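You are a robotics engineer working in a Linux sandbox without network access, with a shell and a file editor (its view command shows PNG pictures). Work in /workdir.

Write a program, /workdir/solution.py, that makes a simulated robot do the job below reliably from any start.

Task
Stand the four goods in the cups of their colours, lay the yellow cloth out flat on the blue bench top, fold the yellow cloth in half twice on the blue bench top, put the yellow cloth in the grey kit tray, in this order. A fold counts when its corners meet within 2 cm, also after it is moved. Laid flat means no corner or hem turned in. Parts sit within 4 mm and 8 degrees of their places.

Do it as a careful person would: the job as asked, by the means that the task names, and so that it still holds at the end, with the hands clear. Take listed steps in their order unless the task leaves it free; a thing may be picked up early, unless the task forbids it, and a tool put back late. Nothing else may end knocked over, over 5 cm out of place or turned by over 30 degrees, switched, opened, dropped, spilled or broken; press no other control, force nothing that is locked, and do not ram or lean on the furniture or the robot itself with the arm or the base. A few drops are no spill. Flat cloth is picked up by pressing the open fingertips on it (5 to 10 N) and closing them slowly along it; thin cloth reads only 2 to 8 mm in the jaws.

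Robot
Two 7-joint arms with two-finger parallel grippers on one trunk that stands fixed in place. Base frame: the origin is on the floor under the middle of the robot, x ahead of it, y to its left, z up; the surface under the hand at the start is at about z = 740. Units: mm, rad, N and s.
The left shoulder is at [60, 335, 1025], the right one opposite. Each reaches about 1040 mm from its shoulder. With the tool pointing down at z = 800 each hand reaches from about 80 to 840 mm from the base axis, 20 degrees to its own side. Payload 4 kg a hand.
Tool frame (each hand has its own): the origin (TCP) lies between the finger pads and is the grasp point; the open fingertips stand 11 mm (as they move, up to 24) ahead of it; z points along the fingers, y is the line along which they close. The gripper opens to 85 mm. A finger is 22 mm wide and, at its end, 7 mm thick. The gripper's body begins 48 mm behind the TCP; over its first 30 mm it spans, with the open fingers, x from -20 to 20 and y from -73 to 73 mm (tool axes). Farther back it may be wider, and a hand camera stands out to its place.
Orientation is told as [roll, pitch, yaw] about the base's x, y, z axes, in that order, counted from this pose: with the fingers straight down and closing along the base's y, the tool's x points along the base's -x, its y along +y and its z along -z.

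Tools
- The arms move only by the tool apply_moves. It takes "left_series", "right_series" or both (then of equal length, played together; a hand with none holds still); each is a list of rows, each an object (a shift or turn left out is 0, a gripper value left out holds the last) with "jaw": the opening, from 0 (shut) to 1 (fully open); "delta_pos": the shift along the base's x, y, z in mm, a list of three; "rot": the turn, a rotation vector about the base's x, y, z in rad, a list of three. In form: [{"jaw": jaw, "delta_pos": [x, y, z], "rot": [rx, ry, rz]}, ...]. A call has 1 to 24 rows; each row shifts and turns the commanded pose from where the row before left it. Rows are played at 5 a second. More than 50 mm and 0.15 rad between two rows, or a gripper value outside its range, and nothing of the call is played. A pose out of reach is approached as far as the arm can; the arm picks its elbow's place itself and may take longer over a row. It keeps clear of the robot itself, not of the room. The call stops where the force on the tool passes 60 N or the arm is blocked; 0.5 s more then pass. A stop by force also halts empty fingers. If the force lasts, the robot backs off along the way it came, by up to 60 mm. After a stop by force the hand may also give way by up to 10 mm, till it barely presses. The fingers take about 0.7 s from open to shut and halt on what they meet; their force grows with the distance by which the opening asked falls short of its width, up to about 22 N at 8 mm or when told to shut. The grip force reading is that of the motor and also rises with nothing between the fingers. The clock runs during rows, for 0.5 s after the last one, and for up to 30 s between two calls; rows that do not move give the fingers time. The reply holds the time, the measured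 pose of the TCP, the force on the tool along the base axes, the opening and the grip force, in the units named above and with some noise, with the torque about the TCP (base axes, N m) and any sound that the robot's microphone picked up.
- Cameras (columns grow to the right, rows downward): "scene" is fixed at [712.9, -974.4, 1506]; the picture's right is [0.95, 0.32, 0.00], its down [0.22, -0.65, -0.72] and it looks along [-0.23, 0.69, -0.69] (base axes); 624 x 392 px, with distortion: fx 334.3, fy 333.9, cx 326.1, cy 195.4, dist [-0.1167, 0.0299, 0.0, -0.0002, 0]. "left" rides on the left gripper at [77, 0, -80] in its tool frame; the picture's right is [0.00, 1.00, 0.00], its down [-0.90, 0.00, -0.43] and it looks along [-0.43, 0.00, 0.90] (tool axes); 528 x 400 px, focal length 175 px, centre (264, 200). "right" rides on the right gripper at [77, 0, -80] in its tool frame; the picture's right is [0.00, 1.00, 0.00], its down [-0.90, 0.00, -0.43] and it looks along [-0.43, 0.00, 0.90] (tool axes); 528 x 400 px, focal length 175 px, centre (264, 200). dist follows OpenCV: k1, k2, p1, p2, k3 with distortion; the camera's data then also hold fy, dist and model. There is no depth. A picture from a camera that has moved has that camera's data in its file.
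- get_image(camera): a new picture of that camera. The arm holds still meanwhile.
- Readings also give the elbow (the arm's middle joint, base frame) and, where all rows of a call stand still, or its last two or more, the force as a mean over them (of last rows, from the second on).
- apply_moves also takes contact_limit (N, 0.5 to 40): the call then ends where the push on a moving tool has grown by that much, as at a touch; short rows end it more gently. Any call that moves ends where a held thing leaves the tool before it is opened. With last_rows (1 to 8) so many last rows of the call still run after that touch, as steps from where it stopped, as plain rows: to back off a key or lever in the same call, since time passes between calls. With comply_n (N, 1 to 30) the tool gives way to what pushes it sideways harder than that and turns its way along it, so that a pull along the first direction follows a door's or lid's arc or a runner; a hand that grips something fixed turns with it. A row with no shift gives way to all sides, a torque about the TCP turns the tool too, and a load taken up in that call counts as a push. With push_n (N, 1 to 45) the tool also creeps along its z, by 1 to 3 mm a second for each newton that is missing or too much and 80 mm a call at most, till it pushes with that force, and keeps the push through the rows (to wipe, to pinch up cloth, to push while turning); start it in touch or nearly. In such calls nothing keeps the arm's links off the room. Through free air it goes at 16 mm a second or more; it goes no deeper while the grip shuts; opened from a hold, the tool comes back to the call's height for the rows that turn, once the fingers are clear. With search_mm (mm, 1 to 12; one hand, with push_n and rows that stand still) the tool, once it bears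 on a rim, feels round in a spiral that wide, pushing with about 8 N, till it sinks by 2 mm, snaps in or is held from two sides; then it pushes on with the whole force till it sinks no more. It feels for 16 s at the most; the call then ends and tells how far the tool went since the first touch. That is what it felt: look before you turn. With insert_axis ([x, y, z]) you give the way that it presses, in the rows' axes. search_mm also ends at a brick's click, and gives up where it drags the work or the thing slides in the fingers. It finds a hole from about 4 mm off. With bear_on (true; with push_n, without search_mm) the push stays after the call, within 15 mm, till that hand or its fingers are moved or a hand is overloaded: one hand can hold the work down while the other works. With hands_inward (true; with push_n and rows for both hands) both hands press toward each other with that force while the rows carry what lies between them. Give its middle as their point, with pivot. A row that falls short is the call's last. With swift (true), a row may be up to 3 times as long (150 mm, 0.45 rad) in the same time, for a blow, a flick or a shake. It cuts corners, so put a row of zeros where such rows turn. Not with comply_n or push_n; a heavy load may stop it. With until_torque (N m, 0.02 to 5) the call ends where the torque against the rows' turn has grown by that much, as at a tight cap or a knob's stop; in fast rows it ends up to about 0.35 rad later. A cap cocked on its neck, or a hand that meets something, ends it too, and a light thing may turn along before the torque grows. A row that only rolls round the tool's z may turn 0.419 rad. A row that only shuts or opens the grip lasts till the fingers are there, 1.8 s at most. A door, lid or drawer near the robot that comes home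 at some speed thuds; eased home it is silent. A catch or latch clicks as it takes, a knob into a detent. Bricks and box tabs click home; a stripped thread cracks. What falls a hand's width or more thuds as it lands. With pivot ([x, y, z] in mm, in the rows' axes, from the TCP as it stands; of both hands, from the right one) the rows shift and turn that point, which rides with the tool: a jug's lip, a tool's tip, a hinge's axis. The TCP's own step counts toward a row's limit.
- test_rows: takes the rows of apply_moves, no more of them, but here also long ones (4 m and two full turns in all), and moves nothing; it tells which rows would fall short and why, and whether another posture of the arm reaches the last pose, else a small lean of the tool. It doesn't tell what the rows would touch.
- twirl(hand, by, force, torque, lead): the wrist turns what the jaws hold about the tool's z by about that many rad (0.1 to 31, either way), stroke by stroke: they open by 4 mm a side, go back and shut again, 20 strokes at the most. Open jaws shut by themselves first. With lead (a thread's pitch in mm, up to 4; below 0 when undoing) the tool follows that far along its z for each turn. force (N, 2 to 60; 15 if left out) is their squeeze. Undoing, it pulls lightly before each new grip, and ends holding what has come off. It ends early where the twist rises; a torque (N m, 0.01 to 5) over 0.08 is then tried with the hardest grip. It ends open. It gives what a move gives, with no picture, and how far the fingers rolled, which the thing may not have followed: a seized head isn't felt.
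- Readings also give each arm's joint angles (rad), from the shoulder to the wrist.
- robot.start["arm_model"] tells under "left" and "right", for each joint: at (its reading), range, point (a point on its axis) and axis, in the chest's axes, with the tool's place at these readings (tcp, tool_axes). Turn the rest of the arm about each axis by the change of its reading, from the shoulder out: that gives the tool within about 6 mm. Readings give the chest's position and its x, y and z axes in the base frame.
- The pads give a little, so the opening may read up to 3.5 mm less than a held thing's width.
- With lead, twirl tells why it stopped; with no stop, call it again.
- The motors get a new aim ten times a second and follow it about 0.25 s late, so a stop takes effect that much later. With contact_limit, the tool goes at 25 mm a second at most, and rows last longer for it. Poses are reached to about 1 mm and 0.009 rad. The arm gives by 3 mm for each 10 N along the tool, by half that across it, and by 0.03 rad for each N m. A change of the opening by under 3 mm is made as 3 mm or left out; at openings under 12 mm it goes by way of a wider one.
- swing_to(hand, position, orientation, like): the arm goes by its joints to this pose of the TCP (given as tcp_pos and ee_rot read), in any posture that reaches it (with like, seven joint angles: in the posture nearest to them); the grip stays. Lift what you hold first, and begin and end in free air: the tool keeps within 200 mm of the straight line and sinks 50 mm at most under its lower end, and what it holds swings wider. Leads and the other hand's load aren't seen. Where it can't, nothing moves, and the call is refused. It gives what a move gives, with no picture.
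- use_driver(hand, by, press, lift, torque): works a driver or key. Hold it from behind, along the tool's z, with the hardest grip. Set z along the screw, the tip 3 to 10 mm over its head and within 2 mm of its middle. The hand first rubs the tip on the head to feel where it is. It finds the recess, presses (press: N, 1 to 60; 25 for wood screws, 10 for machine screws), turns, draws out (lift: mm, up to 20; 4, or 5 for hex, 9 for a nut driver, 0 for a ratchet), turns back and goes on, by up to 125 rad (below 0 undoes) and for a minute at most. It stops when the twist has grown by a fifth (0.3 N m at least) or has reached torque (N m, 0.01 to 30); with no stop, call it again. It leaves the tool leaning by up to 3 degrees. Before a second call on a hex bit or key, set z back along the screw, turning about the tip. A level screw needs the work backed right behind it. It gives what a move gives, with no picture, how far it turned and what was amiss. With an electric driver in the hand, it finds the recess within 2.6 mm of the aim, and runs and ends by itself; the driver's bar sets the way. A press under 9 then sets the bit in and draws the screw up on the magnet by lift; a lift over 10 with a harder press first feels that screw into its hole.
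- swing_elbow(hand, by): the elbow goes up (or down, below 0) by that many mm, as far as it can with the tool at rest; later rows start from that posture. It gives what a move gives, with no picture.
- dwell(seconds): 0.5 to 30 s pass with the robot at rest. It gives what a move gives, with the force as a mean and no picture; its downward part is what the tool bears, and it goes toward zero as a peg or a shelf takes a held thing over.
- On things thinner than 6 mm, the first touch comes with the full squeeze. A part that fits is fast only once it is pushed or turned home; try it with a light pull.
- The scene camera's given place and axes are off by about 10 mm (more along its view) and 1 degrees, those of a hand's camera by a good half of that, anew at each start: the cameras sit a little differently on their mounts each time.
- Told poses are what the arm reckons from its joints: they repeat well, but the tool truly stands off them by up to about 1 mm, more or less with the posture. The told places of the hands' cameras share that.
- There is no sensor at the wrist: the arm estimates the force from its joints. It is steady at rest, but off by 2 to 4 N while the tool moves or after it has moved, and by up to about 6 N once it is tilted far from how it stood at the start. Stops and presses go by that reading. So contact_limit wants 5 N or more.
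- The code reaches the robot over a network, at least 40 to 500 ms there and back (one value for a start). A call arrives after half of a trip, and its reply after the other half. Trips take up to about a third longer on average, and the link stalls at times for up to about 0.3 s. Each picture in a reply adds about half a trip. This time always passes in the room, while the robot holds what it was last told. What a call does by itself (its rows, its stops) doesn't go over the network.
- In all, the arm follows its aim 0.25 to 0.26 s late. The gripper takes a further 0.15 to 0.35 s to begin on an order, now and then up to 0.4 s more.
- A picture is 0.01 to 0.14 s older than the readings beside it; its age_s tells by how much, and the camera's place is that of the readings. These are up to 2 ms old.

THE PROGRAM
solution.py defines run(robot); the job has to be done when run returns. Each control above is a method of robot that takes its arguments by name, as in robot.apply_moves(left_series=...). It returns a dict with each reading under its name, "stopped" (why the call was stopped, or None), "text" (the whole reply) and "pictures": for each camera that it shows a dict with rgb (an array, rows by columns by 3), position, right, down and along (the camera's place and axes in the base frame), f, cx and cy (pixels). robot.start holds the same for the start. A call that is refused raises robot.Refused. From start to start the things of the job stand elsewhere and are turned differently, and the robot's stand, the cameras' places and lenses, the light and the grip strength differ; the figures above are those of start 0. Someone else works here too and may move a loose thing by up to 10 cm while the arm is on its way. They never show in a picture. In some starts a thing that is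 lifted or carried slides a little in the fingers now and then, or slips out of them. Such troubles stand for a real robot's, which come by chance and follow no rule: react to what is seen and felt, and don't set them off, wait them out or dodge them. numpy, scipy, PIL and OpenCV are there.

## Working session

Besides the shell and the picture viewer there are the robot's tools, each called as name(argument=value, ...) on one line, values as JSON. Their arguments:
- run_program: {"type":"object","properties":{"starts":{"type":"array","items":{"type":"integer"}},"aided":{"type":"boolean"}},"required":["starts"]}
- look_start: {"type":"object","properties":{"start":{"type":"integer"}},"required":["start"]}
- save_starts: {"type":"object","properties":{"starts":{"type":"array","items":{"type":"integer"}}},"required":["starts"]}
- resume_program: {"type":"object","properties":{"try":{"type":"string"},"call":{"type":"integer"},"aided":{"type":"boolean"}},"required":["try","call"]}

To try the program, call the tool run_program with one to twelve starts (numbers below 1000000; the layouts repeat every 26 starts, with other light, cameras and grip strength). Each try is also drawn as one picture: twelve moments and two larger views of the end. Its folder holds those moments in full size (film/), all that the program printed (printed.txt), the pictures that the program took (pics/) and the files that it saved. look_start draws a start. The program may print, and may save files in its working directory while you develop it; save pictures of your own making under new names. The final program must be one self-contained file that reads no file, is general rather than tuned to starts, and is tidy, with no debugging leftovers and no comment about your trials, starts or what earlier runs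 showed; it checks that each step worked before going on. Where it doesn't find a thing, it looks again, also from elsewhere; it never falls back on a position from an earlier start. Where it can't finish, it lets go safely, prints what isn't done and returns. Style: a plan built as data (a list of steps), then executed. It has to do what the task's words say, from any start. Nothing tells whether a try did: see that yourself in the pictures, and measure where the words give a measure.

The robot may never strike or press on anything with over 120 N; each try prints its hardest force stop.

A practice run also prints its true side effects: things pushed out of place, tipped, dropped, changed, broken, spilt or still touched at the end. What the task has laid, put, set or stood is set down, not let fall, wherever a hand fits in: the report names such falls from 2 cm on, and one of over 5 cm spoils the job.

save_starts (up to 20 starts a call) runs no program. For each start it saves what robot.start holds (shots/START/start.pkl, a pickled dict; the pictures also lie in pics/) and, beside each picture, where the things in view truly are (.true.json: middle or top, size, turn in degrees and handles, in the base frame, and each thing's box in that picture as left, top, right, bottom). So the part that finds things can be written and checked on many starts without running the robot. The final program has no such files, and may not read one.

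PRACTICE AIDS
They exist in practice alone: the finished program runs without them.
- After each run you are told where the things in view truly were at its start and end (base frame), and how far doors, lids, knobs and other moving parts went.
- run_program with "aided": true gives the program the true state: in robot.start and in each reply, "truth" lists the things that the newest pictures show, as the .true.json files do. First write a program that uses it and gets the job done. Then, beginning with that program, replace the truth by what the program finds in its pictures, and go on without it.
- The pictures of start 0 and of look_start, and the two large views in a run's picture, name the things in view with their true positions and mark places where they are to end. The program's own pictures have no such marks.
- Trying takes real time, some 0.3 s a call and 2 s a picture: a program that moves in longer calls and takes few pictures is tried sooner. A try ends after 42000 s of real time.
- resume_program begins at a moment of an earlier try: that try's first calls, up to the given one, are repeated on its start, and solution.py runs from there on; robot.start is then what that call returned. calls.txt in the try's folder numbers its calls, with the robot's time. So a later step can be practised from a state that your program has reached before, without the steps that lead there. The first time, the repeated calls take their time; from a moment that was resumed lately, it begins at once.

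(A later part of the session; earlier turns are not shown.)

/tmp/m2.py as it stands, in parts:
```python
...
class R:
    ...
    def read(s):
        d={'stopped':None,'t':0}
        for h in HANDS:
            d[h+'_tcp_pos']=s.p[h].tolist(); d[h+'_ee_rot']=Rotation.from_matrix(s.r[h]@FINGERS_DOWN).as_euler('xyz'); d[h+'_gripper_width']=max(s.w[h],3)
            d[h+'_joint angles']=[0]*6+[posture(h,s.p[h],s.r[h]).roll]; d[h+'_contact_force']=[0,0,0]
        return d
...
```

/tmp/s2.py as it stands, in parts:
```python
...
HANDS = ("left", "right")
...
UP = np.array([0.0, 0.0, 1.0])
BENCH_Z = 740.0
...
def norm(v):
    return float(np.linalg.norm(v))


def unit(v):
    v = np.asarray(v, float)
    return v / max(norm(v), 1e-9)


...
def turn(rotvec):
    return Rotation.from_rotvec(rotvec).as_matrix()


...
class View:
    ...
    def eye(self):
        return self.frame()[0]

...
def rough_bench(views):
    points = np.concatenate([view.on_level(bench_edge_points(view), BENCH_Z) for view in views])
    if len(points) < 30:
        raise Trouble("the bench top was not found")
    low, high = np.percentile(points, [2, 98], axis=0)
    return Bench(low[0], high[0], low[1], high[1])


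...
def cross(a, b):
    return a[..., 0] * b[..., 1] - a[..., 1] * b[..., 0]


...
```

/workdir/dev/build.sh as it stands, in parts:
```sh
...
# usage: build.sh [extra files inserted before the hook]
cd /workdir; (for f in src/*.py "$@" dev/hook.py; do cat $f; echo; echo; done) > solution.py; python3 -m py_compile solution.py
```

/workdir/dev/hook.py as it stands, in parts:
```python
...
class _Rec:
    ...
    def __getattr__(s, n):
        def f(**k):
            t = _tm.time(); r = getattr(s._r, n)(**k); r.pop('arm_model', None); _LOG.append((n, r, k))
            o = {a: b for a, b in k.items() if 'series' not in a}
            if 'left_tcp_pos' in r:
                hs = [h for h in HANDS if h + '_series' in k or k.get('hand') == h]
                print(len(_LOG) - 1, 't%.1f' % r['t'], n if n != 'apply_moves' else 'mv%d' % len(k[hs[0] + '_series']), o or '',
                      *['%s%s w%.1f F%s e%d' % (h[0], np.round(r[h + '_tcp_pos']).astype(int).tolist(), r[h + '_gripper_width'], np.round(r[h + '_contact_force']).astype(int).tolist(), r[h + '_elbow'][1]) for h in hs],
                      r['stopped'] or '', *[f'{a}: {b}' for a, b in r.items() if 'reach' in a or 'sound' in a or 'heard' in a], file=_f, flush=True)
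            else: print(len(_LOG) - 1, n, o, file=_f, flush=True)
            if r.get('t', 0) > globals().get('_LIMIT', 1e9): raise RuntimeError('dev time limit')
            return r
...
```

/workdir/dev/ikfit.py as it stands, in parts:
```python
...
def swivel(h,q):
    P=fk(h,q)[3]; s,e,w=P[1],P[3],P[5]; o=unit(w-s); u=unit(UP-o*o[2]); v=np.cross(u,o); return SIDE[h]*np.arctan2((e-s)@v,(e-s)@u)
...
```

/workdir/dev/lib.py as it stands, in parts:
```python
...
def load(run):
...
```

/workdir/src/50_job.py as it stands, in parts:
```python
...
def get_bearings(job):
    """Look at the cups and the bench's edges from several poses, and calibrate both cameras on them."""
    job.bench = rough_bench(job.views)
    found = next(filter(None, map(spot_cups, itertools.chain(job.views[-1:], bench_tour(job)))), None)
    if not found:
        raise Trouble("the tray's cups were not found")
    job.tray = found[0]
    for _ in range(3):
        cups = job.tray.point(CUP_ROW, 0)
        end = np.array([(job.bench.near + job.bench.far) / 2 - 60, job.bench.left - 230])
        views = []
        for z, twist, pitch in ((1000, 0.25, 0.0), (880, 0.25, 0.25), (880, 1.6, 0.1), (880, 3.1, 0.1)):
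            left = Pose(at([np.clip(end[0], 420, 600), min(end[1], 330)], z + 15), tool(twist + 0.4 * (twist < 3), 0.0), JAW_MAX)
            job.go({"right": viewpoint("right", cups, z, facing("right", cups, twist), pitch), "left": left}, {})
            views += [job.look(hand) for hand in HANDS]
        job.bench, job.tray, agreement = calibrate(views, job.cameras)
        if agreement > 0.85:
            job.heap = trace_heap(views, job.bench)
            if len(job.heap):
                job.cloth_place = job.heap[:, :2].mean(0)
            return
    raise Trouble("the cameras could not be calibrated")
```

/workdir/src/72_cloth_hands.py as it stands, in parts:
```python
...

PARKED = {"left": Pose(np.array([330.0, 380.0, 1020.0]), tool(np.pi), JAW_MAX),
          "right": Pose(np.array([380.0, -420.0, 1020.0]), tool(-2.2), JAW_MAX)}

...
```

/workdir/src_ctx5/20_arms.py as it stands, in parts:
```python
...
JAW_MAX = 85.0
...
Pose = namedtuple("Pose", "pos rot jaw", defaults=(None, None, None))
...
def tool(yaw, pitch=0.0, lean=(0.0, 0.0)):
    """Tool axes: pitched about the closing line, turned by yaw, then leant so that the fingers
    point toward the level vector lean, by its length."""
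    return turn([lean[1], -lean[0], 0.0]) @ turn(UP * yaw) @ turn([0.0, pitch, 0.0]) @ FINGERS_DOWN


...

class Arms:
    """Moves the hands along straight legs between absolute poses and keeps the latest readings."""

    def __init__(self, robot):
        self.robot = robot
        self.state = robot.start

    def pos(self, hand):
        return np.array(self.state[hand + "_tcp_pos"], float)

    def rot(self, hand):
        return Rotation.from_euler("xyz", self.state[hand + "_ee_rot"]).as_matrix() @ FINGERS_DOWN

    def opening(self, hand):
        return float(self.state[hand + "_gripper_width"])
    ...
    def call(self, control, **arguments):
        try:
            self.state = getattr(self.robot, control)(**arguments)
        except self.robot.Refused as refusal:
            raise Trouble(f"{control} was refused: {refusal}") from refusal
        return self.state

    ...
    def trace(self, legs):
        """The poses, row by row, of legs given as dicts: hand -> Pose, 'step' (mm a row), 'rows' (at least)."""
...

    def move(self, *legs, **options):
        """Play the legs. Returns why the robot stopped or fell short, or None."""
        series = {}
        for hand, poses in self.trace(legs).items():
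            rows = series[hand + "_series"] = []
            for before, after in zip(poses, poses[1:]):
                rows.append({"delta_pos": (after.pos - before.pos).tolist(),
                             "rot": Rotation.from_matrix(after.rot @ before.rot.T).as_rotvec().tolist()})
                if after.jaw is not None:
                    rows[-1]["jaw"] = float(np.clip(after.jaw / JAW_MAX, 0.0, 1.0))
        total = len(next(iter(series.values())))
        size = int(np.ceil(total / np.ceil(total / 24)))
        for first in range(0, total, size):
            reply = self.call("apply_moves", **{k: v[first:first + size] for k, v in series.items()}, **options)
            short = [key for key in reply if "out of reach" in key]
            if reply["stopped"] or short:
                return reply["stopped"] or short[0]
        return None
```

View /workdir/view/a.png

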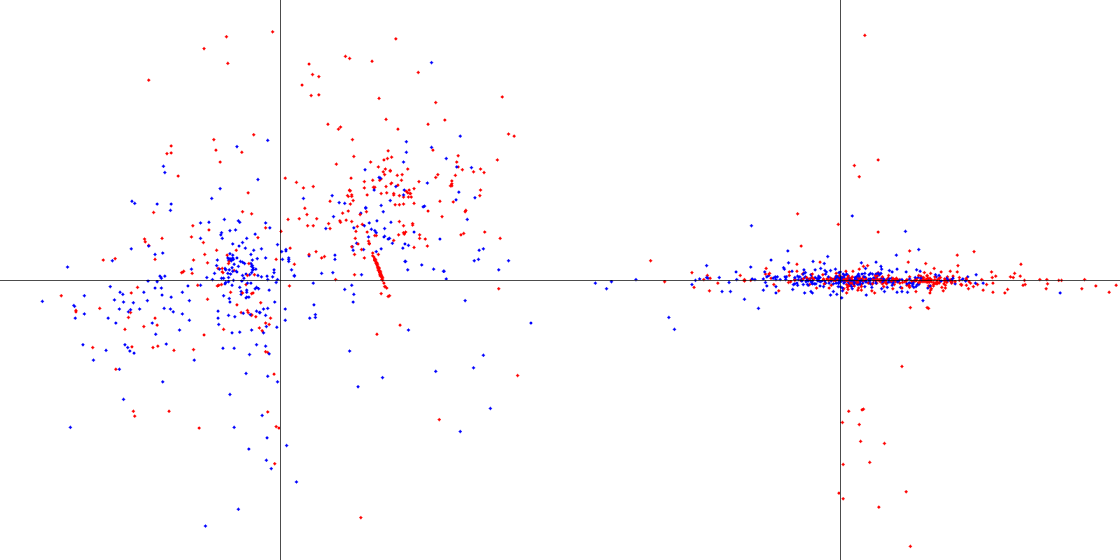

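```bash
cd /workdir && cat > dev/ik2.py <<'EOF'
import sys; sys.path.insert(0,'/workdir/dev'); from ikfit import *
S=[d for d in D if d['rows'] and d['run'].startswith('021')]
for h in HANDS:
    Q=np.array([d['q1'] for d in S if d['h']==h]); print(h); print(np.percentile(Q,[0,1,10,50,90,99,100],axis=0))
rng=np.random.default_rng(0); k=0
for i in rng.choice(len(S),500,replace=False):
    d=S[i]; q=sim(d); r=swivel(d['h'],d['q1'])-swivel(d['h'],q)
    if abs(r)>0.1 and k<14: k+=1; print(d['run'],d['i'],d['h'][0],d['n'],'%.2f'%r,'q0',d['q0'].round(1),'q1',d['q1'].round(1),'sim',q.round(1),d['p1'].round())
EOF
python3 dev/ik2.py | sed 's/  */ /g' | cut -c1-210
```

```text
left
[[-3.05 -1.3 -3.06 0.26 -1.33 0.29 -2.83]
 [-2.7 -1.11 -2.47 0.33 -1.07 0.38 -2.49]
 [-0.28 0.08 -0.72 0.57 -0.47 0.57 -1.49]
 [ 0.3 0.65 -0.03 1.4 -0. 1.16 -0.27]
 [ 0.79 1.07 0.47 2.05 0.31 1.64 1.85]
 [ 1.2 1.28 0.96 2.38 0.67 1.82 2.75]
 [ 1.57 1.36 1.85 2.4 0.97 2.01 3.07]]
right
[[-1.35 0.08 -1.98 0.29 -0.74 0.34 -2.5 ]
 [-1.06 0.09 -1.42 0.37 -0.48 0.48 -1.85]
 [-0.47 0.1 -0.8 0.59 -0.19 0.7 -0.91]
 [ 0.25 0.78 -0.33 1.52 0.21 1.18 1.11]
 [ 0.75 1.17 0.25 1.95 0.7 1.41 1.96]
 [ 1.07 1.31 0.56 2.15 1.07 1.63 2.72]
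 [ 1.25 1.46 0.87 2.29 1.63 1.82 3.06]]
021_start44 153 l 15 0.54 q0 [-2.1 -1. -1.6 2.1 -1.2 1.4 2.6] q1 [-1.8 -0.8 -1.3 1.5 -0.8 1.8 0.3] sim [-1.9 -1.1 -1. 1.5 -1. 2.1 0.6] [ 412. 129. 1080.]
021_start50 187 l 15 -0.16 q0 [-0.5 0.4 0. 2.3 -0.6 0.8 2.8] q1 [ 0.9 0.2 0.5 1.6 -0.1 1.4 -0.4] sim [ 0.3 0.2 -0.2 1.6 0. 1.4 -0.5] [ 396. 149. 1079.]
021_start43 296 r 14 -0.33 q0 [-0.6 0.1 -0.3 1.8 0. 1.2 1.2] q1 [ 1. 0.6 0.1 1.4 -0.1 1.1 -0.9] sim [ 0.7 0.7 -0.4 1.4 0.3 1.1 -1.2] [351. 103. 915.]
021_start45 99 r 12 -0.14 q0 [-0.4 0.1 -0.1 1.8 0. 1.2 1.2] q1 [ 0.7 0.6 0. 1.4 -0. 1.1 -0.4] sim [ 0.6 0.7 -0.2 1.4 0.1 1.1 -0.5] [477. 11. 914.]
021_start44 164 l 13 0.13 q0 [-1.9 -0.9 -1.3 1.4 -0.9 1.9 0.4] q1 [-2.4 -1.1 -1.4 1.8 -1.1 1.6 -0.3] sim [-2.5 -1.2 -1.3 1.8 -1.1 1.7 -0.2] [456. 369. 910.]
021_start46 183 r 11 -0.26 q0 [-0.4 0.1 -0.1 1.8 0. 1.2 1.2] q1 [ 0.5 0.9 0.3 0.9 -0.3 1.4 -0.5] sim [ 0.3 0.9 0. 0.9 -0. 1.4 -0.6] [ 657. -115. 913.]
021_start49 174 r 14 -0.19 q0 [-0.8 0.1 -0.6 1.8 0.1 1.2 1.1] q1 [ 0.8 0.7 -0.3 1.2 0.2 1.2 -0.8] sim [ 0.7 0.8 -0.6 1.2 0.4 1.2 -1. ] [378. 140. 915.]
021_start46 272 r 10 -0.33 q0 [-0.6 0.1 -0.3 1.8 0. 1.2 1.2] q1 [ 0.9 0.4 0.3 1.9 -0.2 0.9 -0.6] sim [ 0.4 0.4 -0.4 1.9 0.2 0.9 -0.9] [368. -76. 913.]
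021_start46 135 r 13 -0.33 q0 [-0.3 0.1 -0.1 1.8 0. 1.2 1.2] q1 [ 1.1 0.6 0.3 1.5 -0.2 1.1 -0.8] sim [ 0.8 0.6 -0.3 1.4 0.2 1.1 -1.1] [355. 96. 914.]
021_start49 129 r 20 -0.11 q0 [ 0.3 1.2 -1.1 0.4 1.1 1.5 2.7] q1 [-1. 0.2 -0.9 1.8 0.1 1.2 1.1] sim [-1.2 0.2 -1.1 1.8 0.2 1.2 1. ] [ 380. -420. 1021.]
021_start36 196 r 22 -0.32 q0 [-1.1 0.2 -0.9 1.8 0.1 1.2 1.1] q1 [ 0.8 0.8 0.2 1.1 -0.2 1.2 -2.4] sim [ 0.5 0.8 -0.2 1.1 0.2 1.2 -2.6] [528. 26. 913.]
021_start48 199 r 10 -0.34 q0 [-0.8 0.1 -0.6 1.8 0.1 1.2 1.1] q1 [ 0.7 0.4 0.1 1.7 -0.1 1. -0.6] sim [ 0.2 0.5 -0.6 1.7 0.3 1. -0.9] [414. -74. 912.]
021_start47 185 r 11 -0.31 q0 [-0.3 0.1 0. 1.8 -0. 1.2 1.2] q1 [ 0.9 0.6 0.4 1.5 -0.3 1.1 -0.5] sim [ 0.6 0.6 -0.1 1.5 0.1 1. -0.7] [456. -25. 912.]
021_start51 263 r 18 -0.25 q0 [-0.7 0.1 -0.5 1.8 0.1 1.2 1.2] q1 [ 0.5 0.9 0.2 0.9 -0.2 1.4 -1.7] sim [ 0.4 0.9 -0.1 0.9 0. 1.4 -1.8] [635. -66. 913.]
```

```bash
cd /workdir && python3 - <<'EOF'
p='src/20_arms.py'; s=open(p).read()
s=s.replace('''class Arms:
    """Moves the hands along straight legs between absolute poses and keeps the latest readings."""

    def __init__(self, robot):
        self.robot = robot
        self.state = robot.start
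''','''class Chain:
    """One arm's joints. It follows a path with the least joint motion, so its elbow wanders."""

    def __init__(self, model, chest):
        self.at, self.points, self.axes, self.tcp = (np.array(model[key], float) for key in ("at", "point", "axis", "tcp"))
        self.chest = np.array(chest, float)

    def frames(self, joints):
        """A point on each joint's axis, these axes, and the TCP."""
        rot, shift, points, axes = np.eye(3), self.chest, [], []
        for point, axis, own in zip(self.points, self.axes, turn(self.axes * (joints - self.at)[:, None])):
            points.append(rot @ point + shift)
            axes.append(rot @ axis)
            rot = rot @ own
            shift = points[-1] - rot @ point
        return np.array(points), np.array(axes), rot @ self.tcp + shift

    def after(self, joints, row):
        """The joints after a row."""
        for _ in range(3):
            points, axes, tcp = self.frames(joints)
            jacobian = np.c_[np.cross(axes, tcp - points) / 1000, axes]
            twist = np.r_[np.divide(row["delta_pos"], 1000), row["rot"]] / 3
            joints = joints + jacobian @ np.linalg.solve(jacobian.T @ jacobian + 1e-5 * np.eye(6), twist)
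        return joints

    def strays(self, joints, wall):
        """Whether the elbow has swung far enough from its highest place that it should be brought back: in
        free air, unless the upper arm would then stand upright, and always near the side wall."""
        points, _, tcp = self.frames(joints)
        elbow, out = points[3] - points[1], unit(points[5] - points[1])
        aside = elbow - (elbow @ out) * out
        highest = elbow - aside + norm(aside) * unit(UP - out * out[2])
        if points[3][1] > wall - 85 and elbow[1] > highest[1] + 20:
            return True
        return norm(elbow - highest) > 75 and tcp[2] > BENCH_Z + 110 and highest[:2] @ unit(out[:2]) > 110


class Arms:
    """Moves the hands along straight legs between absolute poses and keeps the latest readings."""

    def __init__(self, robot):
        self.robot = robot
        self.state = robot.start
        self.chains = {hand: Chain(self.state["arm_model"][hand], self.state["chest position"]) for hand in HANDS}
        self.side_wall = np.inf
''')
a=s.index('    def move(self, *legs')
s=s[:a]+'''    def _steady_rows(self, hand, rows):
        """How many of the rows can be played before the elbow strays."""
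        joints = np.array(self.state[hand + "_joint angles"], float)
        for count, row in enumerate(rows):
            if count and self.chains[hand].strays(joints, self.side_wall):
                return count
            joints = self.chains[hand].after(joints, row)
        return len(rows)

    def move(self, *legs, **options):
        """Play the legs, and raise the elbows on the way where they stray. Returns why the robot stopped
        or fell short, or None."""
        series = {}
        for hand, poses in self.trace(legs).items():
            rows = series[hand] = []
            for before, after in zip(poses, poses[1:]):
                rows.append({"delta_pos": (after.pos - before.pos).tolist(),
                             "rot": Rotation.from_matrix(after.rot @ before.rot.T).as_rotvec().tolist()})
                if after.jaw is not None:
                    rows[-1]["jaw"] = float(np.clip(after.jaw / JAW_MAX, 0.0, 1.0))
        while total := len(next(iter(series.values()))):
            size = int(np.ceil(total / np.ceil(total / 24)))
            steady = {hand: size if options else self._steady_rows(hand, rows[:size]) for hand, rows in series.items()}
            count = min(steady.values())
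            reply = self.call("apply_moves", **{hand + "_series": rows[:count] for hand, rows in series.items()}, **options)
            short = [key for key in reply if "out of reach" in key]
            if reply["stopped"] or short:
                return reply["stopped"] or short[0]
            for hand in series:
                if steady[hand] < min(size, count + 3) and self.call("swing_elbow", hand=hand, by=200.0)["stopped"]:
                    return self.state["stopped"]
                series[hand] = series[hand][count:]
        return None
'''
open(p,'w').write(s)
p='src/50_job.py'; s=open(p).read()
s=s.replace('''    job.bench = rough_bench(job.views)
''','''    job.bench = rough_bench(job.views)
    job.arms.side_wall = job.bench.left
''').replace('''        if agreement > 0.85:
''','''        if agreement > 0.85:
            job.arms.side_wall = job.bench.left
''')
open(p,'w').write(s)
p='src/72_cloth_hands.py'; s=open(p).read()
s=s.replace('''PARKED = {"left": Pose(np.array([330.0, 380.0, 1020.0]), tool(np.pi), JAW_MAX),
          "right": Pose(np.array([380.0, -420.0, 1020.0]), tool(-2.2), JAW_MAX)}''','''PARKED = {"left": Pose(np.array([470.0, 360.0, 950.0]), tool(np.pi), JAW_MAX),
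          "right": Pose(np.array([460.0, -450.0, 950.0]), tool(-2.6), JAW_MAX)}''')
open(p,'w').write(s)
p='dev/hook.py'; s=open(p).read()
s=s.replace("r = getattr(s._r, n)(**k); r.pop('arm_model', None);","r = getattr(s._r, n)(**k);")
s=s.replace("""'%s%s w%.1f F%s e%d' % (h[0], np.round(r[h + '_tcp_pos']).astype(int).tolist(), r[h + '_gripper_width'], np.round(r[h + '_contact_force']).astype(int).tolist(), r[h + '_elbow'][1])""","""'%s%s w%.1f F%s e%d' % (h[0], np.round(r[h + '_tcp_pos']).astype(int).tolist(), r[h + '_gripper_width'], np.round(r[h + '_contact_force']).astype(int).tolist(), r[h + '_elbow'][1])""")
open(p,'w').write(s)
EOF
python3 - <<'EOF'
import pickle
L=pickle.load(open('/workdir/runs/021_start44/log.pkl','rb')); print([k for k in L[0][1]]); print([k for k in L[1][1]])
last=None
for i,(n,r,k) in enumerate(L[:160]):
    if 'left_joint angles' in r:
        q=r['left_joint angles']
        if last and q[1]*last[1]<0: print(i,last,q,r['left_tcp_pos'],r['stopped'])
        last=q
EOF
cat src/60_goods.py src/62_goods_plan.py
```

```text
['stopped', 'text', 't', 'left_tcp_pos', 'left_ee_rot', 'left_contact_force', 'left_torque', 'left_gripper_width', 'left_gripper_force', 'left_joint angles', 'left_elbow', 'right_tcp_pos', 'right_ee_rot', 'right_contact_force', 'right_torque', 'right_gripper_width', 'right_gripper_force', 'right_joint angles', 'right_elbow', 'chest position', 'chest axes', 'truth', 'pictures', 'arm_model']
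['stopped', 'text', 't', 'left_tcp_pos', 'left_ee_rot', 'left_contact_force', 'left_torque', 'left_gripper_width', 'left_gripper_force', 'left_joint angles', 'left_elbow', 'right_tcp_pos', 'right_ee_rot', 'right_contact_force', 'right_torque', 'right_gripper_width', 'right_gripper_force', 'right_joint angles', 'right_elbow', "left joints allow a turn about the tool's z of", "right joints allow a turn about the tool's z of", 'chest position', 'chest axes', 'truth', 'pictures']
93 [-0.698, 0.593, -0.993, 1.826, 0.576, 1.049, 1.185] [-0.955, -0.042, -0.723, 1.979, -0.033, 1.19, 0.239] [328.6, 379.4, 1019.8] None
94 [-0.955, -0.042, -0.723, 1.979, -0.033, 1.19, 0.239] [-0.134, 0.41, -0.953, 1.412, 0.335, 1.491, -0.805] [432.8, 130.9, 1079.1] None
97 [-0.644, 0.649, -1.253, 1.766, 0.66, 1.232, 0.457] [-1.602, -0.082, -1.3, 1.962, -0.082, 1.203, 0.33] [330.0, 379.6, 1020.4] None
# ---------------------------------------------------------------- keeping track of the tray and the goods

CARRIER = "right"


def in_cup(job, colour):
    return standing(GOODS[colour], job.tray.cup(colour), TRAY_FLOOR_Z)


def set_tray(job, tray):
    """Note where the tray is, along with the goods that stand in it."""
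    job.tray = tray
    job.goods.update({colour: in_cup(job, colour) for colour in job.seated})


def see_tray(job, view, held=None):
    """Update the tray's place from a picture. Returns whether the cups were where they were expected."""
    placings = [in_cup(job, colour) for colour in job.seated] + ([held] if held else [])
    hidden = sum(silhouette(view, p._replace(foot=p.foot + UP * max(CUP_RIM_Z - p.foot[2], 0))) for p in placings)
    tray = refit_tray(view, job.tray, hidden)
    debug("tray", tray, job.tray)
    if tray:
        set_tray(job, tray)
    return bool(tray)


def find_tray(job):
    """Look at the tray from above and follow it if it has been shifted."""
    for z, twist in ((1000.0, 0.3), (930.0, 1.5), (1060.0, 0.9), (950.0, 2.8), (900.0, 0.3)):
        middle = job.tray.point(CUP_ROW / 2, 0)
        view = job.look_from(CARRIER, viewpoint(CARRIER, middle, z, facing(CARRIER, middle, twist), 0.1))
        if see_tray(job, view):
            return
        set_tray(job, match_tray(view, job.tray) or job.tray)
        if see_tray(job, view):
            return
    raise Trouble("the tray was not found again")


def sight_of(job, view, colour):
    return Sight(view, GOODS[colour], job.bench, job.tray)


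def shows_seated(job, view, colour):
    """Whether a picture from the side shows the good upright in its cup: by its body above the rim or,
    where little of that shows, by its colour filling the cup's mouth."""
    sight, cup = sight_of(job, view, colour), job.tray.cup(colour)
    if len(sight.pixels) >= 40:
        return sight.left_out(in_cup(job, colour), 2) < 0.1
    mouth = cup + CUPS[colour][1] * (0.25 * unit(view.eye[:2] - cup) + np.r_[0.15 * circle(6), 0.35 * circle(12)])
    return sample(view.mask(colour), view.project(at(mouth, CUP_RIM_Z))).mean() > 0.8


def examine(job, colour, place):
    """Look at a good from several sides to tell how it stands or lies."""
    sights = []
    poses = [viewpoint(CARRIER, place, TRAVEL_Z + 15, facing(CARRIER, place, twist)) for twist in (0.2, 1.4, 2.6, 3.8, 4.9)]
    for pose in [pose for pose in poses if job.wall_gap(pose) > 15]:
        sights += filter(None, [sight_of(job, job.look_from(CARRIER, pose), colour)])
        placing = locate_good(sights) if len(sights) >= 3 else None
        if placing:
            debug("examined", placing.foot, placing.axis)
            floor = TRAY_FLOOR_Z if job.tray.distance(placing.foot) < 0 else BENCH_Z
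            return standing(placing.good, placing.middle, floor) if placing.upright and placing.foot[2] < floor + 8 else placing
    return None


def find_goods(job, colours, views):
    """Note where these goods are: from the given pictures if they show them standing, else by searching
    the bench and examining what shows their colour."""
    job.lost |= set(colours)
    tours = itertools.chain(bench_tour(job), bench_tour(job, 900.0))
    patience = {colour: 2 for colour in colours}
    while views:
        for colour in job.lost & set(colours):
            sights = sorted(filter(None, (sight_of(job, view, colour) for view in views)), key=lambda s: -s.sure.sum())
            placing = next(filter(None, (spot_standing(sight, job.tray) for sight in sights[:2])), None)
            if sights and not placing and patience[colour]:
                patience[colour] -= 1
                placing = examine(job, colour, sights[0].place())
            if placing:
                job.goods[colour] = placing
                job.lost.remove(colour)
        views = list(itertools.islice(tours, 1)) if job.lost & set(colours) else []


def check_cups(job):
    """Look at the row of cups from the side, note which goods stand in them, and find the others."""
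    yaws = job.tray.yaw + np.array([-0.5, -0.15, 0.3, np.pi - 0.5, np.pi, np.pi + 0.5])
    poses = [Pose(at(job.tray.point(CUP_ROW, 0) - 70 * along(yaw), TRAVEL_Z + 20), tool(yaw), JAW_MAX) for yaw in yaws]
    seated = set()
    for pose in [pose for pose in poses if ease(CARRIER, pose.pos, pose.rot) > 0 and job.wall_gap(pose) > 15][:3]:
        view = job.look_from(CARRIER, pose)
        if not see_tray(job, view):
            find_tray(job)
        seated |= {colour for colour in GOODS if shows_seated(job, view, colour)}
        debug("check", seated)
        if job.seated <= seated:
            break
    job.seated = seated
    job.lost -= seated
    set_tray(job, job.tray)
    find_goods(job, set(GOODS) - seated, job.views[-3:])
# ---------------------------------------------------------------- planning how to move a good

# A way to move a good: the hand's pose where it takes it and where it lets go, and whether that is the cup.
Transfer = namedtuple("Transfer", "placing pick put into_cup merit")


def wide(good):
    return 2 * girth(good) + 24


def ajar(good):
    return 2 * girth(good) + 9


def grip_height(good, pitch):
    """The lowest grip that keeps the fingertips above the cup's rim and the palm clear of the good's top."""
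    for height in np.arange(good.grip[0], good.grip[1] + 1, 2.0):
        pose = Pose(UP * height, tool(0.0, pitch), 2 * girth(good))
        if hand_corners(pose)[:, 2].min() > 24 and hand_gap(pose, standing(good, [0, 0], 0.0).cloud(), slice(5)) > 4:
            return height
    return None


def pose_merit(job, pose, points, heap=()):
    """How safe and easy a pose is, along with the straight way up from it; 0 is the least to accept."""
    points = points[np.linalg.norm(points[:, :2] - pose.pos[:2], axis=1) < 230]
    high = pose._replace(pos=pose.pos + 90 * UP)
    merit = min(14.0, ease(CARRIER, pose.pos, pose.rot), ease(CARRIER, high.pos, high.rot))
    if merit >= 0:
        merit = min(merit, job.wall_gap(pose) - 15, hand_gap(pose, heap) + 4)
    for lift in (0, 25, 55):
        if merit >= 0:
            merit = min(merit, hand_gap(pose._replace(pos=pose.pos + lift * UP), points) - 2.5)
    return merit


def best_yaw(job, pose, pivot, points, heap=()):
    """The pose turned about the upright line through pivot to its best yaw, as (merit, pose)."""
    spins = [turn(UP * (facing(CARRIER, pivot[:2], twist) - yaw_of(pose.rot))) for twist in np.arange(0.25, 5.2, 0.2)]
    poses = [Pose(pivot + spin @ (pose.pos - pivot), spin @ pose.rot, pose.jaw) for spin in spins]
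    merits = [pose_merit(job, pose, points, heap) for pose in poses]
    best = max(range(len(poses)), key=lambda k: merits[k] - 0.05 * abs(k - 6) - 50 * (merits[k] < 0))
    return merits[best], poses[best]


def free_spot(job, good, near):
    """A bare place on the bench, within easy reach, to put a good on for a new grip."""
    bench = job.bench
    grid = np.stack(np.meshgrid(np.arange(max(bench.near + 90, 380), min(bench.far - 130, 660), 20.0),
                                np.arange(bench.right + 70, 80, 20.0)), -1).reshape(-1, 2)
    taken = np.concatenate([job.obstacles(good.colour), job.heap])[::3, :2]
    room = np.minimum(np.linalg.norm(grid[:, None] - taken, axis=2).min(1), job.tray.distance(grid))
    return grid[np.argmax(np.minimum(room, 90) - 0.08 * np.linalg.norm(grid - near, axis=1))]


def upright_transfers(job, placing, spot, points):
    """Ways to take a standing good to its cup or, where that fails, to the spot."""
    good = placing.good
    for pitch in (0.0, 0.3, -0.3, 0.5, -0.5, 0.7, -0.7, 0.9, -0.9):
        height = grip_height(good, pitch)
        if height is None:
            continue
        hand = Pose(placing.point(height), tool(0.0, pitch), wide(good))
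        pick_merit, pick = best_yaw(job, hand, hand.pos, points, job.heap)
        cost = 5 * abs(pitch) + 0.6 * (height - good.grip[0])
        for target, into_cup in ((in_cup(job, good.colour), True), (standing(good, spot), False)):
            hand = hand._replace(pos=target.point(height), jaw=ajar(good) if into_cup else wide(good))
            merit, put = best_yaw(job, hand, hand.pos, points, () if into_cup else job.heap)
            merit = min(0.4 * pick_merit, merit)
            yield Transfer(placing, pick, put, into_cup, merit - cost - 30 * (not into_cup) - 100 * (merit < 0))
            if merit >= 0 or pick_merit < 0:
                break


def fallen_transfers(job, placing, spot, points):
    """Ways to stand a fallen good up on the spot or, where the hand cannot lean enough, to lay it there."""
    good, slope = placing.good, np.arcsin(placing.axis[2])
    floor = TRAY_FLOOR_Z if job.tray.distance(placing.middle) < 0 else BENCH_Z
    upward = unit(UP - placing.axis * placing.axis[2])
    for lean, way, opening in itertools.product((0.8, 0.55, 1.0, 0.3, 0.0, -0.4), (1, -1), (wide(good), ajar(good) + 3)):
        rot = tool(heading(placing.axis) + (np.pi if way < 0 else 0.0), way * lean)
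        corners = hand_corners(Pose(np.zeros(3), rot, 2 * girth(good)))
        start = placing.point(min(good.body[-1][0] - 12, 40.0))
        picks = [Pose(start - rot[:, 2] * ((corners @ upward).min() + dip) / (rot[:, 2] @ upward), rot, opening)
                 for dip in (13.0, 10.0, 7.5, 5.0)]
        picks = [(pose_merit(job, pick, points, job.heap) + 1.5, pick) for pick in picks
                 if pick.pos[2] + corners[:, 2].min() > floor + 2]
        if not picks:
            continue
        pick_merit, pick = next((entry for entry in picks if entry[0] >= 0), picks[-1])
        stands = lean + slope > 0.5
        swing = turn(unit(np.cross(placing.axis, UP)) * (stands * np.pi / 2 - slope))
        rest = Placing(good, at(spot, BENCH_Z + girth(good) * (not stands)), swing @ placing.axis)
        hand = Pose(rest.foot + swing @ (pick.pos - placing.foot), swing @ rot, wide(good))
        merit, put = best_yaw(job, hand, rest.middle, points, job.heap) if pick_merit >= 0 else (pick_merit, hand)
        merit = min(merit, pick_merit, 4.0)
        cost = 30 + 20 * (not stands) + 5 * abs(lean + slope - 0.8) + (wide(good) - opening) / 4
        yield Transfer(placing, pick, put, False, merit - cost - 100 * (merit < 0))


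def plan_transfer(job, placing):
    transfers = upright_transfers if placing.upright else fallen_transfers
    options = transfers(job, placing, free_spot(job, placing.good, placing.foot[:2]), job.obstacles(placing.good.colour))
    return max(options, key=lambda option: option.merit, default=Transfer(placing, None, None, False, -np.inf))


def segment_gaps(start, end, points):
    """Level distances from each of the points to each of the segments from start to end."""
    start, end = np.broadcast_arrays(np.atleast_2d(start), np.atleast_2d(end))
    way, offsets = (end - start)[:, None], points[:, :2] - start[:, None]
    share = np.clip((offsets * way).sum(2) / ((way ** 2).sum(2) + 1e-9), 0, 1)
    return np.linalg.norm(offsets - share[..., None] * way, axis=2)


def route(job, start, gates, points, room):
    """The short level way from start by one bend to one of the gates that leaves most room to the points,
    as (bend, gate)."""
    bends = np.stack(np.meshgrid(*[np.arange(-400.0, 401, 40)] * 2), -1).reshape(-1, 2) + start
    bends = bends[(job.bench.margins(bends).min(1) > min(job.bench.margins(start).min() - 1, 70))]
    wanted = np.minimum(room, np.linalg.norm(points[:, :2] - start, axis=1) - 1)
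    options = []
    for gate in gates:
        gaps = np.minimum(segment_gaps(start, bends, points), segment_gaps(bends, gate, points))
        cost = (np.linalg.norm(bends - start, axis=1) + np.linalg.norm(bends - gate, axis=1)
                + 30 * np.max(wanted - gaps, axis=1, initial=0.0))
        options.append((cost.min(), bends[cost.argmin()], gate))
    return min(options, key=lambda option: option[0])[1:]


def carry_path(job, held, transfer):
    """Poses, row by row, that carry the held good slowly and as low as what lies on its way allows, so that
    it stays upright if it slips. They end beside its cup, from where the camera sees that, or over its spot."""
    here, put = job.pose(CARRIER), transfer.put
    points = np.concatenate([job.obstacles(held.good.colour), job.heap])
    start, goal = held.middle[:2], held.carried(here, put)
    sides = sorted((transfer.into_cup * side * put.rot[:, 1] for side in (-80, 80)),
                   key=lambda side: -ease(CARRIER, put.pos + side + 45 * UP, put.rot))
    gates = [(goal.middle + side)[:2] for side in sides[:1 + (ease(CARRIER, put.pos + sides[1] + 45 * UP, put.rot) > -6)]]
    for foot_z in BENCH_Z + np.array([44.0, 70, 100, 135]):
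        bend, gate = route(job, start, gates, points[points[:, 2] > foot_z - 10][::3], girth(held.good) + 32)
        first = here.pos + UP * max(foot_z - held.cloud()[:, 2].min(), 0.0)
        last = put.pos + UP * (foot_z - goal.cloud()[:, 2].min())
        first[2] = max(first[2], last[2])
        legs = [Pose(first), Pose(at(bend + here.pos[:2] - start, first[2]), put.rot if norm(bend - start) > norm(gate - bend) else None),
                Pose(last + at(gate - goal.middle[:2], 0.0), put.rot), Pose(last)]
        legs = [{CARRIER: pose, "step": 13} for pose in legs]
        gap = 99.0
        for pose in job.arms.trace(legs)[CARRIER]:
            if norm((pose.pos - here.pos)[:2]) > 8 and norm((pose.pos - last)[:2]) > 8:
                near = points[np.linalg.norm(points[:, :2] - pose.pos[:2], axis=1) < 190]
                load = held.carried(here, pose).cloud()[::2]
                pose = pose._replace(jaw=here.jaw)
                gap = min(gap, hand_gap(pose, near), job.wall_gap(pose),
                          np.linalg.norm(near[::2, None] - load, axis=2).min(initial=99.0) - 1)
        debug("carry", foot_z, bend, gate, gap)
        if gap > 7:
            break
    return job.arms.trace(legs[:-1])[CARRIER][1:]
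```

```bash
cd /workdir && cat src/64_goods_move.py; grep -v "get_image" runs/021_start49/dbg.txt | sed -n '14,110p' | cut -c1-150
```

```text
# ---------------------------------------------------------------- standing the goods in their cups

class Load:
    """A good in the fingers."""

    def __init__(self, job, placing):
        self.job, self.good, self.grip, self.gripped = job, placing.good, job.pose(CARRIER), placing
        self.slid = 0.0

    def at(self, pose=None):
        return self.gripped.carried(self.grip, pose or self.job.pose(CARRIER))

    @property
    def held(self):
        return self.job.arms.opening(CARRIER) > girth(self.good)

    def check(self):
        """See whether the good has slid down in the fingers, and raise the hand by as much. Returns the picture."""
        job, placing = self.job, self.at()
        view = job.look(CARRIER)
        sight = sight_of(job, view, self.good.colour)
        if not self.held:
            raise Trouble("it slipped out of the fingers")
        if sight and placing.foot[2] > BENCH_Z:
            slides = np.arange(0.0, min(placing.foot[2] - BENCH_Z, 60.0), 2.0)
            misfits = np.array([sight.misfit(placing._replace(foot=placing.foot - slide * UP)) for slide in slides])
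            slide = slides[np.argmin(misfits + 0.0015 * slides)]
            debug("slide", slide, misfits[0], misfits.min(), job.arms.opening(CARRIER))
            if slide > 6:
                self.gripped = placing._replace(foot=placing.foot - slide * UP).carried(job.pose(CARRIER), self.grip)
                self.slid += slide
                job.go({CARRIER: Pose(job.arms.pos(CARRIER) + slide * UP), "step": 13})
        return view

    def lower(self, floor):
        """Lower the good until it bears on something. Returns how far above the floor it then seems to be."""
        def gap():
            return self.at().cloud()[:, 2].min() - floor

        for _ in range(3):
            before = gap()
            touched = self.job.arms.move({CARRIER: Pose(self.job.arms.pos(CARRIER) - UP * (before + 6)), "step": 5},
                                         contact_limit=6.0)
            if not self.held:
                raise Trouble("it slipped out of the fingers")
            if gap() < 3 or not touched or before - gap() < 1.5:
                break
        return gap()


def take(job, transfer):
    """Close in on the good, checking its place on the way, and grip it. Returns None if it was not there."""
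    placing, pick = transfer.placing, transfer.pick
    good = placing.good
    stations = [above(pick), pick]
    if placing.upright and pick.rot[2, 0] > 0.1:
        # Pitched like this, the camera would look straight down on the good's head and miss its body.
        rot = tool(yaw_of(pick.rot))
        stations.insert(0, drawn_in(CARRIER, above(Pose(pick.pos + 25 * rot[:, 0], rot, pick.jaw))))
    view = job.look_from(CARRIER, stations[0])
    for index in range(len(stations)):
        view = job.look(CARRIER) if index else view
        seen = refit_good(sight_of(job, view, good.colour), placing)
        debug("seen", seen and seen.foot, bare_share(view, placing))
        if seen and norm(seen.middle - placing.middle) < 7 and seen.axis @ placing.axis > 0.99:
            if abs(unit(view.eye - placing.middle) @ placing.axis) < 0.96:
                stations = [station._replace(pos=station.pos + seen.middle - placing.middle) for station in stations]
                placing = seen
        elif seen or bare_share(view, placing) > 0.25:
            job.go(job.rise(CARRIER))
            find_goods(job, [good.colour], [view])
            return None
        goal = stations[min(index + 1, len(stations) - 1)]
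        if norm(goal.pos - job.arms.pos(CARRIER)) > 1.2:
            job.go({CARRIER: Pose(at(goal.pos, max(job.arms.pos(CARRIER)[2], goal.pos[2])), goal.rot)},
                   {CARRIER: goal, "step": 25}, {})
    job.go({CARRIER: Pose(jaw=2 * girth(good) + 6)}, {CARRIER: Pose(jaw=0.0), "rows": 3})
    here = job.pose(CARRIER)
    closing = here.rot[:, 1]
    load = Load(job, Placing(good, placing.foot - closing * (closing @ (placing.foot - here.pos)),
                             unit(placing.axis - closing * (closing @ placing.axis))))
    if not load.held:
        raise Trouble("the fingers missed it")
    return load


def carry(job, load, transfer):
    """Take the load to where its transfer nearly ends, checking it before it crosses the tray's wall.
    Returns the picture from there."""
    path = carry_path(job, load.at(), transfer)
    distances = np.array([job.tray.distance(load.at(pose).middle) for pose in path])
    wall = int(np.argmax(distances < girth(load.good) + 22))
    for part in filter(None, (path[:wall], path[wall:])):
        job.go(*({CARRIER: pose._replace(pos=pose.pos + load.slid * UP)} for pose in part), {})
        view = load.check()
    return view


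def put_down(job, load, transfer):
    """Carry the load to where the transfer ends and set it down there."""
    view = carry(job, load, transfer)
    if not transfer.into_cup:
        load.lower(BENCH_Z)
        return
    if not see_tray(job, view, load.at()):
        raise Trouble("the cups are not where they were")
    here = job.pose(CARRIER)
    rot = turn(np.cross(load.at().axis, UP)) @ here.rot
    shift = in_cup(job, load.good.colour).point(34.0) - load.at(Pose(here.pos, rot)).foot
    job.go({CARRIER: Pose(here.pos + at(shift, max(shift[2], 0.0)), rot), "step": 13}, {CARRIER: Pose(here.pos + shift), "step": 13}, {})
    gap = load.lower(TRAY_FLOOR_Z)
    debug("gap", gap, job.arms.force(CARRIER))
    if 7 < gap < 30:
        job.arms.move({CARRIER: Pose(), "rows": 3}, push_n=6.0, search_mm=5.0, insert_axis=[0.0, 0.0, -1.0])
        gap = load.at().foot[2] - TRAY_FLOOR_Z
        debug("searched", gap)
    if gap > 15:
        raise Trouble("it does not go into its cup")


def put_back(job, load):
    """Set a good that is still in the fingers down where it was taken."""
    here, grip = job.pose(CARRIER), load.grip
    high = max(here.pos[2] + 100, grip.pos[2] + load.slid + 150)
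    floor = load.gripped.cloud()[:, 2].min() + load.slid
    job.go({CARRIER: Pose(at(here.pos, high)), "step": 20}, {CARRIER: Pose(at(grip.pos, high), grip.rot), "step": 20},
           {CARRIER: Pose(grip.pos + (load.slid + 55) * UP), "step": 20})
    load.lower(floor)


def let_go(job, opening):
    """Open the fingers, gently at first, and lift the hand away."""
    job.go({CARRIER: Pose(jaw=min(job.arms.opening(CARRIER) + 12, opening)), "rows": 3}, {CARRIER: Pose(jaw=opening), "rows": 2})
    job.go({**job.rise(CARRIER), "step": 30})


def move_good(job, transfer):
    """Carry out a transfer; after a mishap, free the hand and look where things are."""
    good, load = transfer.placing.good, None
    try:
        load = take(job, transfer)
        if load:
            debug("held", load.at().foot, load.grip.jaw)
            put_down(job, load, transfer)
            job.goods[good.colour] = load.at()
            let_go(job, transfer.put.jaw)
            if transfer.into_cup:
                job.seated.add(good.colour)
            else:
                find_goods(job, [good.colour], [job.look(CARRIER)])
    except Trouble as trouble:
        note(f"The {good.name} needs another try: {trouble}.")
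        if load and load.held:
            with contextlib.suppress(Trouble):
                put_back(job, load)
        let_go(job, wide(good))
        check_cups(job)


def stand_goods(job):
    """Stand every good in its cup, shortest first where the others leave room for it."""
    job.go({"left": job.resting("left")})
    find_goods(job, list(GOODS), job.views[-8:])
    fruitless = 0
    for _ in range(14):
        transfers = []
        waiting = [colour for colour in GOODS if colour not in job.lost | job.seated]
        # A good that lies about may be in the others' way, so it comes first.
        for colour in sorted(waiting, key=lambda colour: job.goods[colour].upright):
            transfers.append(plan_transfer(job, job.goods[colour]))
            if transfers[-1].merit > -80:
                break
        transfer = max(transfers, key=lambda option: option.merit, default=None)
        if transfer and transfer.merit > -145:
            debug("plan", transfer.placing.good.colour, transfer.placing.foot, transfer.placing.axis, transfer.into_cup, transfer.merit, transfer.pick.pos, transfer.pick.rot[:, 2], yaw_of(transfer.pick.rot), yaw_of(transfer.put.rot))
            move_good(job, transfer)
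        else:
            check_cups(job)
            fruitless += 1
            if len(job.seated) == len(GOODS):
                return
            if fruitless > 2:
                break
    raise Trouble("not in its cup: " + ", ".join(GOODS[colour].name for colour in GOODS if colour not in job.seated))
    held [448.17   2.62 740.  ] 23.20
    carry 784.00 [368.17 -77.38] [ 443.48 -286.92] 12.92
20 t30.3 mv20  r[393, -147, 834] w23.2 F[0, 0, 0] e-268 
    slide 0.00 0.03 0.03 23.20
22 t33.7 mv13  r[444, -287, 834] w23.2 F[0, -1, 0] e-374 
    slide 0.00 0.00 0.00 23.20
    tray [ 414.39 -294.51    0.  ] [ 414.68 -294.85    0.  ]
24 t36.5 mv9  r[521, -266, 828] w23.2 F[0, -1, -1] e-360 
25 t39.1 mv9 {'contact_limit': 6.0} r[521, -266, 794] w23.2 F[1, 0, 2] e-358 stopped in row 9 (right hand): the force on the tool changed by as much a
    gap -0.13 [1.  0.  1.5]
26 t41.1 mv5  r[521, -266, 794] w32.1 F[2, 0, 1] e-358 
27 t42.6 mv4  r[521, -265, 899] w32.1 F[0, -1, 0] e-364 
    plan purple [516.91  19.93 740.  ] [0. 0. 1.] True 5.60 [516.91  19.93 794.  ] [ 0.  0. -1.] -0.79 -1.54
28 t45.7 mv9  r[517, 21, 896] w50.8 F[-1, 0, 1] e-214 
    seen None 0.00
30 t47.9 mv7  r[516, 19, 793] w50.8 F[0, 0, 1] e-200 
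    seen [518.01  18.93 740.  ] 0.01
32 t49.4 mv3  r[519, 19, 794] w50.8 F[0, 0, 0] e-199 
33 t51.4 mv4  r[518, 19, 794] w30.5 F[0, 0, 0] e-199 
    held [518.42  19.33 740.  ] 30.50
    carry 784.00 [ 678.47 -180.62] [ 600.46 -372.8 ] 12.09
34 t54.3 mv21  r[575, -51, 839] w0.0 F[-1, 1, 1] e-245 stopped in row 12 (right hand): the held thing left the tool; the commanded pose is now the mea
## The swab tube needs another try: stopped in row 12 (right hand): the held thing left the tool; the commanded pose is now the measured one.
35 t56.9 mv5  r[575, -51, 839] w50.8 F[-1, 1, 0] e-243 
36 t57.9 mv2  r[576, -52, 896] w50.8 F[1, -1, 2] e-251 
37 t60.1 mv8  r[459, -261, 894] w84.8 F[0, 0, 1] e-395 
    tray [ 414.39 -294.95    0.  ] [ 414.39 -294.51    0.  ]
    check {'orange'}
    plan purple [550.19 -19.73 740.  ] [0. 0. 1.] True 5.60 [550.19 -19.73 794.  ] [ 0.  0. -1.] -0.88 -1.54
39 t63.7 mv9  r[550, -19, 896] w50.8 F[0, 0, 1] e-238 
    seen [549.97 -19.87 740.  ] 0.00
41 t65.9 mv7  r[550, -21, 794] w50.8 F[-1, -1, 1] e-224 
    seen [550.51 -19.62 740.  ] 0.02
43 t67.3 mv3  r[550, -19, 794] w50.8 F[0, 0, 0] e-223 
44 t69.5 mv4  r[551, -19, 794] w30.0 F[0, -1, 3] e-223 
    held [551.08 -19.16 740.  ] 30.00
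    carry 784.00 [ 431.08 -339.16] [ 440.5  -379.14] 13.08
45 t73.4 mv16  r[502, -150, 839] w30.0 F[1, 0, 0] e-307 
    slide 0.00 0.00 0.00 30.00
47 t77.2 mv21  r[434, -331, 838] w0.0 F[0, -1, 1] e-390 stopped in row 16 (right hand): the held thing left the tool; the commanded pose is now the me
## The swab tube needs another try: stopped in row 16 (right hand): the held thing left the tool; the commanded pose is now the measured one.
48 t79.8 mv5  r[434, -331, 838] w50.8 F[1, 0, 1] e-390 
49 t80.8 mv2  r[434, -331, 896] w50.8 F[-1, 0, 0] e-386 
50 t83.7 mv11  r[459, -261, 895] w84.8 F[1, -1, 0] e-399 
    tray [ 414.67 -294.77    0.  ] [ 414.39 -294.95    0.  ]
    check {'orange'}
    plan purple [ 512.53 -167.92  744.  ] [0. 0. 1.] True 3.07 [ 512.53 -167.92  798.  ] [ 0.  0. -1.] -4.70 -1.54
52 t88.6 mv16  r[486, -213, 896] w50.8 F[0, -1, 0] e-298 
53 t92.5 mv16  r[511, -169, 894] w50.8 F[0, -1, 1] e-204 
    seen None 1.00
55 t93.5 mv1  r[511, -169, 897] w50.8 F[0, 0, 0] e-204 
56 t97.8 mv18  r[465, -221, 893] w84.8 F[0, 0, 0] e-316 
57 t102.0 mv18  r[423, -271, 890] w84.8 F[1, 0, 0] e-417 
59 t105.2 mv12  r[429, -261, 890] w84.8 F[0, -2, 1] e-367 
61 t108.4 mv12  r[438, -263, 890] w84.8 F[0, 0, 0] e-329 
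    examined [ 448.36 -298.32  758.99] [-0.59  0.81 -0.01]
    plan purple [ 448.36 -298.32  758.99] [-0.59  0.81 -0.01] False -26.06 [ 411.07 -247.21  781.12] [ 0.42 -0.58 -0.7 ] -0.94 -1.72
63 t113.3 mv15  r[411, -248, 910] w50.8 F[1, 1, -1] e-209 
    seen [ 448.39 -298.83  758.99] 0.00
65 t115.7 mv8  r[410, -247, 781] w50.8 F[1, 0, 1] e-119 
    seen None 0.00
67 t117.9 mv4  r[410, -248, 781] w27.3 F[1, 0, 1] e-119 
    held [ 447.86 -299.22  758.99] 27.30
    carry 784.00 [ 424.89 -267.7 ] [ 600.02 -484.38] 9.27
68 t123.8 mv23  r[486, -353, 847] w27.3 F[0, 0, 0] e-522  right hand out of reach, approached as far as the arm can: row 23 (row 23: joint 7 at its en
## The swab tube needs another try: right hand out of reach, approached as far as the arm can.
69 t125.7 mv14  r[486, -352, 871] w27.3 F[2, -1, 0] e-646  right hand out of reach, approached as far as the arm can: row 2 (row 2: joint 7 at its end
70 t128.1 mv5  r[486, -352, 871] w50.8 F[2, 0, 1] e-646  heard: thud
71 t129.0 mv2  r[486, -352, 882] w50.8 F[1, 0, 0] e-637  right hand out of reach, approached as far as the arm can: row 1 (row 1: joint 7 at its end (
## goods failed right hand out of reach, approached as far as the arm can
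## Done: goods.
72 t130.0 mv14  l[400, 340, 1080] w85.3 F[0, 0, 0] e332 r[484, -351, 900] w50.8 F[1, -1, 1] e-613  right hand out of reach, approached as far as the a
## The cloth needs another try: right hand out of reach, approached as far as the arm can.
73 t134.0 mv14  l[369, 358, 1054] w85.3 F[1, 0, -1] e334 r[438, -382, 958] w84.8 F[1, -1, 0] e-657 
74 t137.4 mv14  l[330, 380, 1021] w85.3 F[0, -1, 0] e335 r[380, -419, 1021] w84.8 F[1, -1, 0] e-588 
75 t139.7 mv8  l[433, 136, 1080] w85.3 F[-1, -1, 0] e293 r[379, -420, 1020] w84.8 F[2, 0, 0] e-590 
## seen call 76 [[434, 86, 741], [513, 37, 741], [439, 61, 777], [493, 231, 741]] [93, 86, 182, 157, 44, 195] open 0.21 top 807.00
    flat? 0.21 [134.37 157.01 281.54 109.66] [13.22  9.68 46.3  23.22] 19.04
## var {'kind': 'air', 'flap': 5.0, 'w': 37.0}
    pair 6.05 [528.  37.] [486. 251.]
    pair 8.46 [468.  18.] [486. 251.]
    pair 9.76 [468.  18.] [516. 214.]
## hold 76 {'left': [480.1, 225.4, 1.34, 48.0]} span 0.00 lay [465. 320.] [-0.  1.] 490 tip slack 0.00
77 t143.7 mv15  l[481, 226, 911] w48.3 F[0, 0, 0] e345 r[380, -420, 1020] w84.8 F[1, 1, 1] e-591 
78 t145.5 mv6  l[480, 225, 766] w48.3 F[0, 0, 1] e324 
79 t150.0 mv7 {'push_n': 7.0} l[480, 225, 768] w5.1 F[-1, 0, 7] e325 
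    pinched [5.1] [743]
80 t155.2 mv23  l[459, -163, 1185] w4.9 F[1, -1, -1] e158 
81 t158.7 mv14  l[465, 102, 970] w4.9 F[0, -1, 0] e298 
82 t161.9 mv13  l[465, 319, 778] w4.9 F[1, -1, 1] e391 
83 t164.7 mv7  l[465, 319, 847] w55.9 F[0, 1, 0] e396 
84 t168.3 mv15  l[430, 115, 1080] w84.8 F[0, 0, 0] e293 r[380, -420, 1020] w84.8 F[1, -1, 0] e-590 
## seen call 85 [[436, 132, 741], [512, -1, 749], [455, 160, 741], [472, 311, 744]] [153, 171, 152, 183, 34, 315] open 0.40 top 789.00
    flat? 0.40 [183.61 230.28 211.2  319.59] [ 8.99 26.58  9.2  44.53] 21.09
## var {'kind': 'air', 'flap': 5.0, 'w': 32.0}
    pair 8.35 [467. 350.] [367.  71.]
    pair 13.89 [537. 124.] [467. 350.]
```

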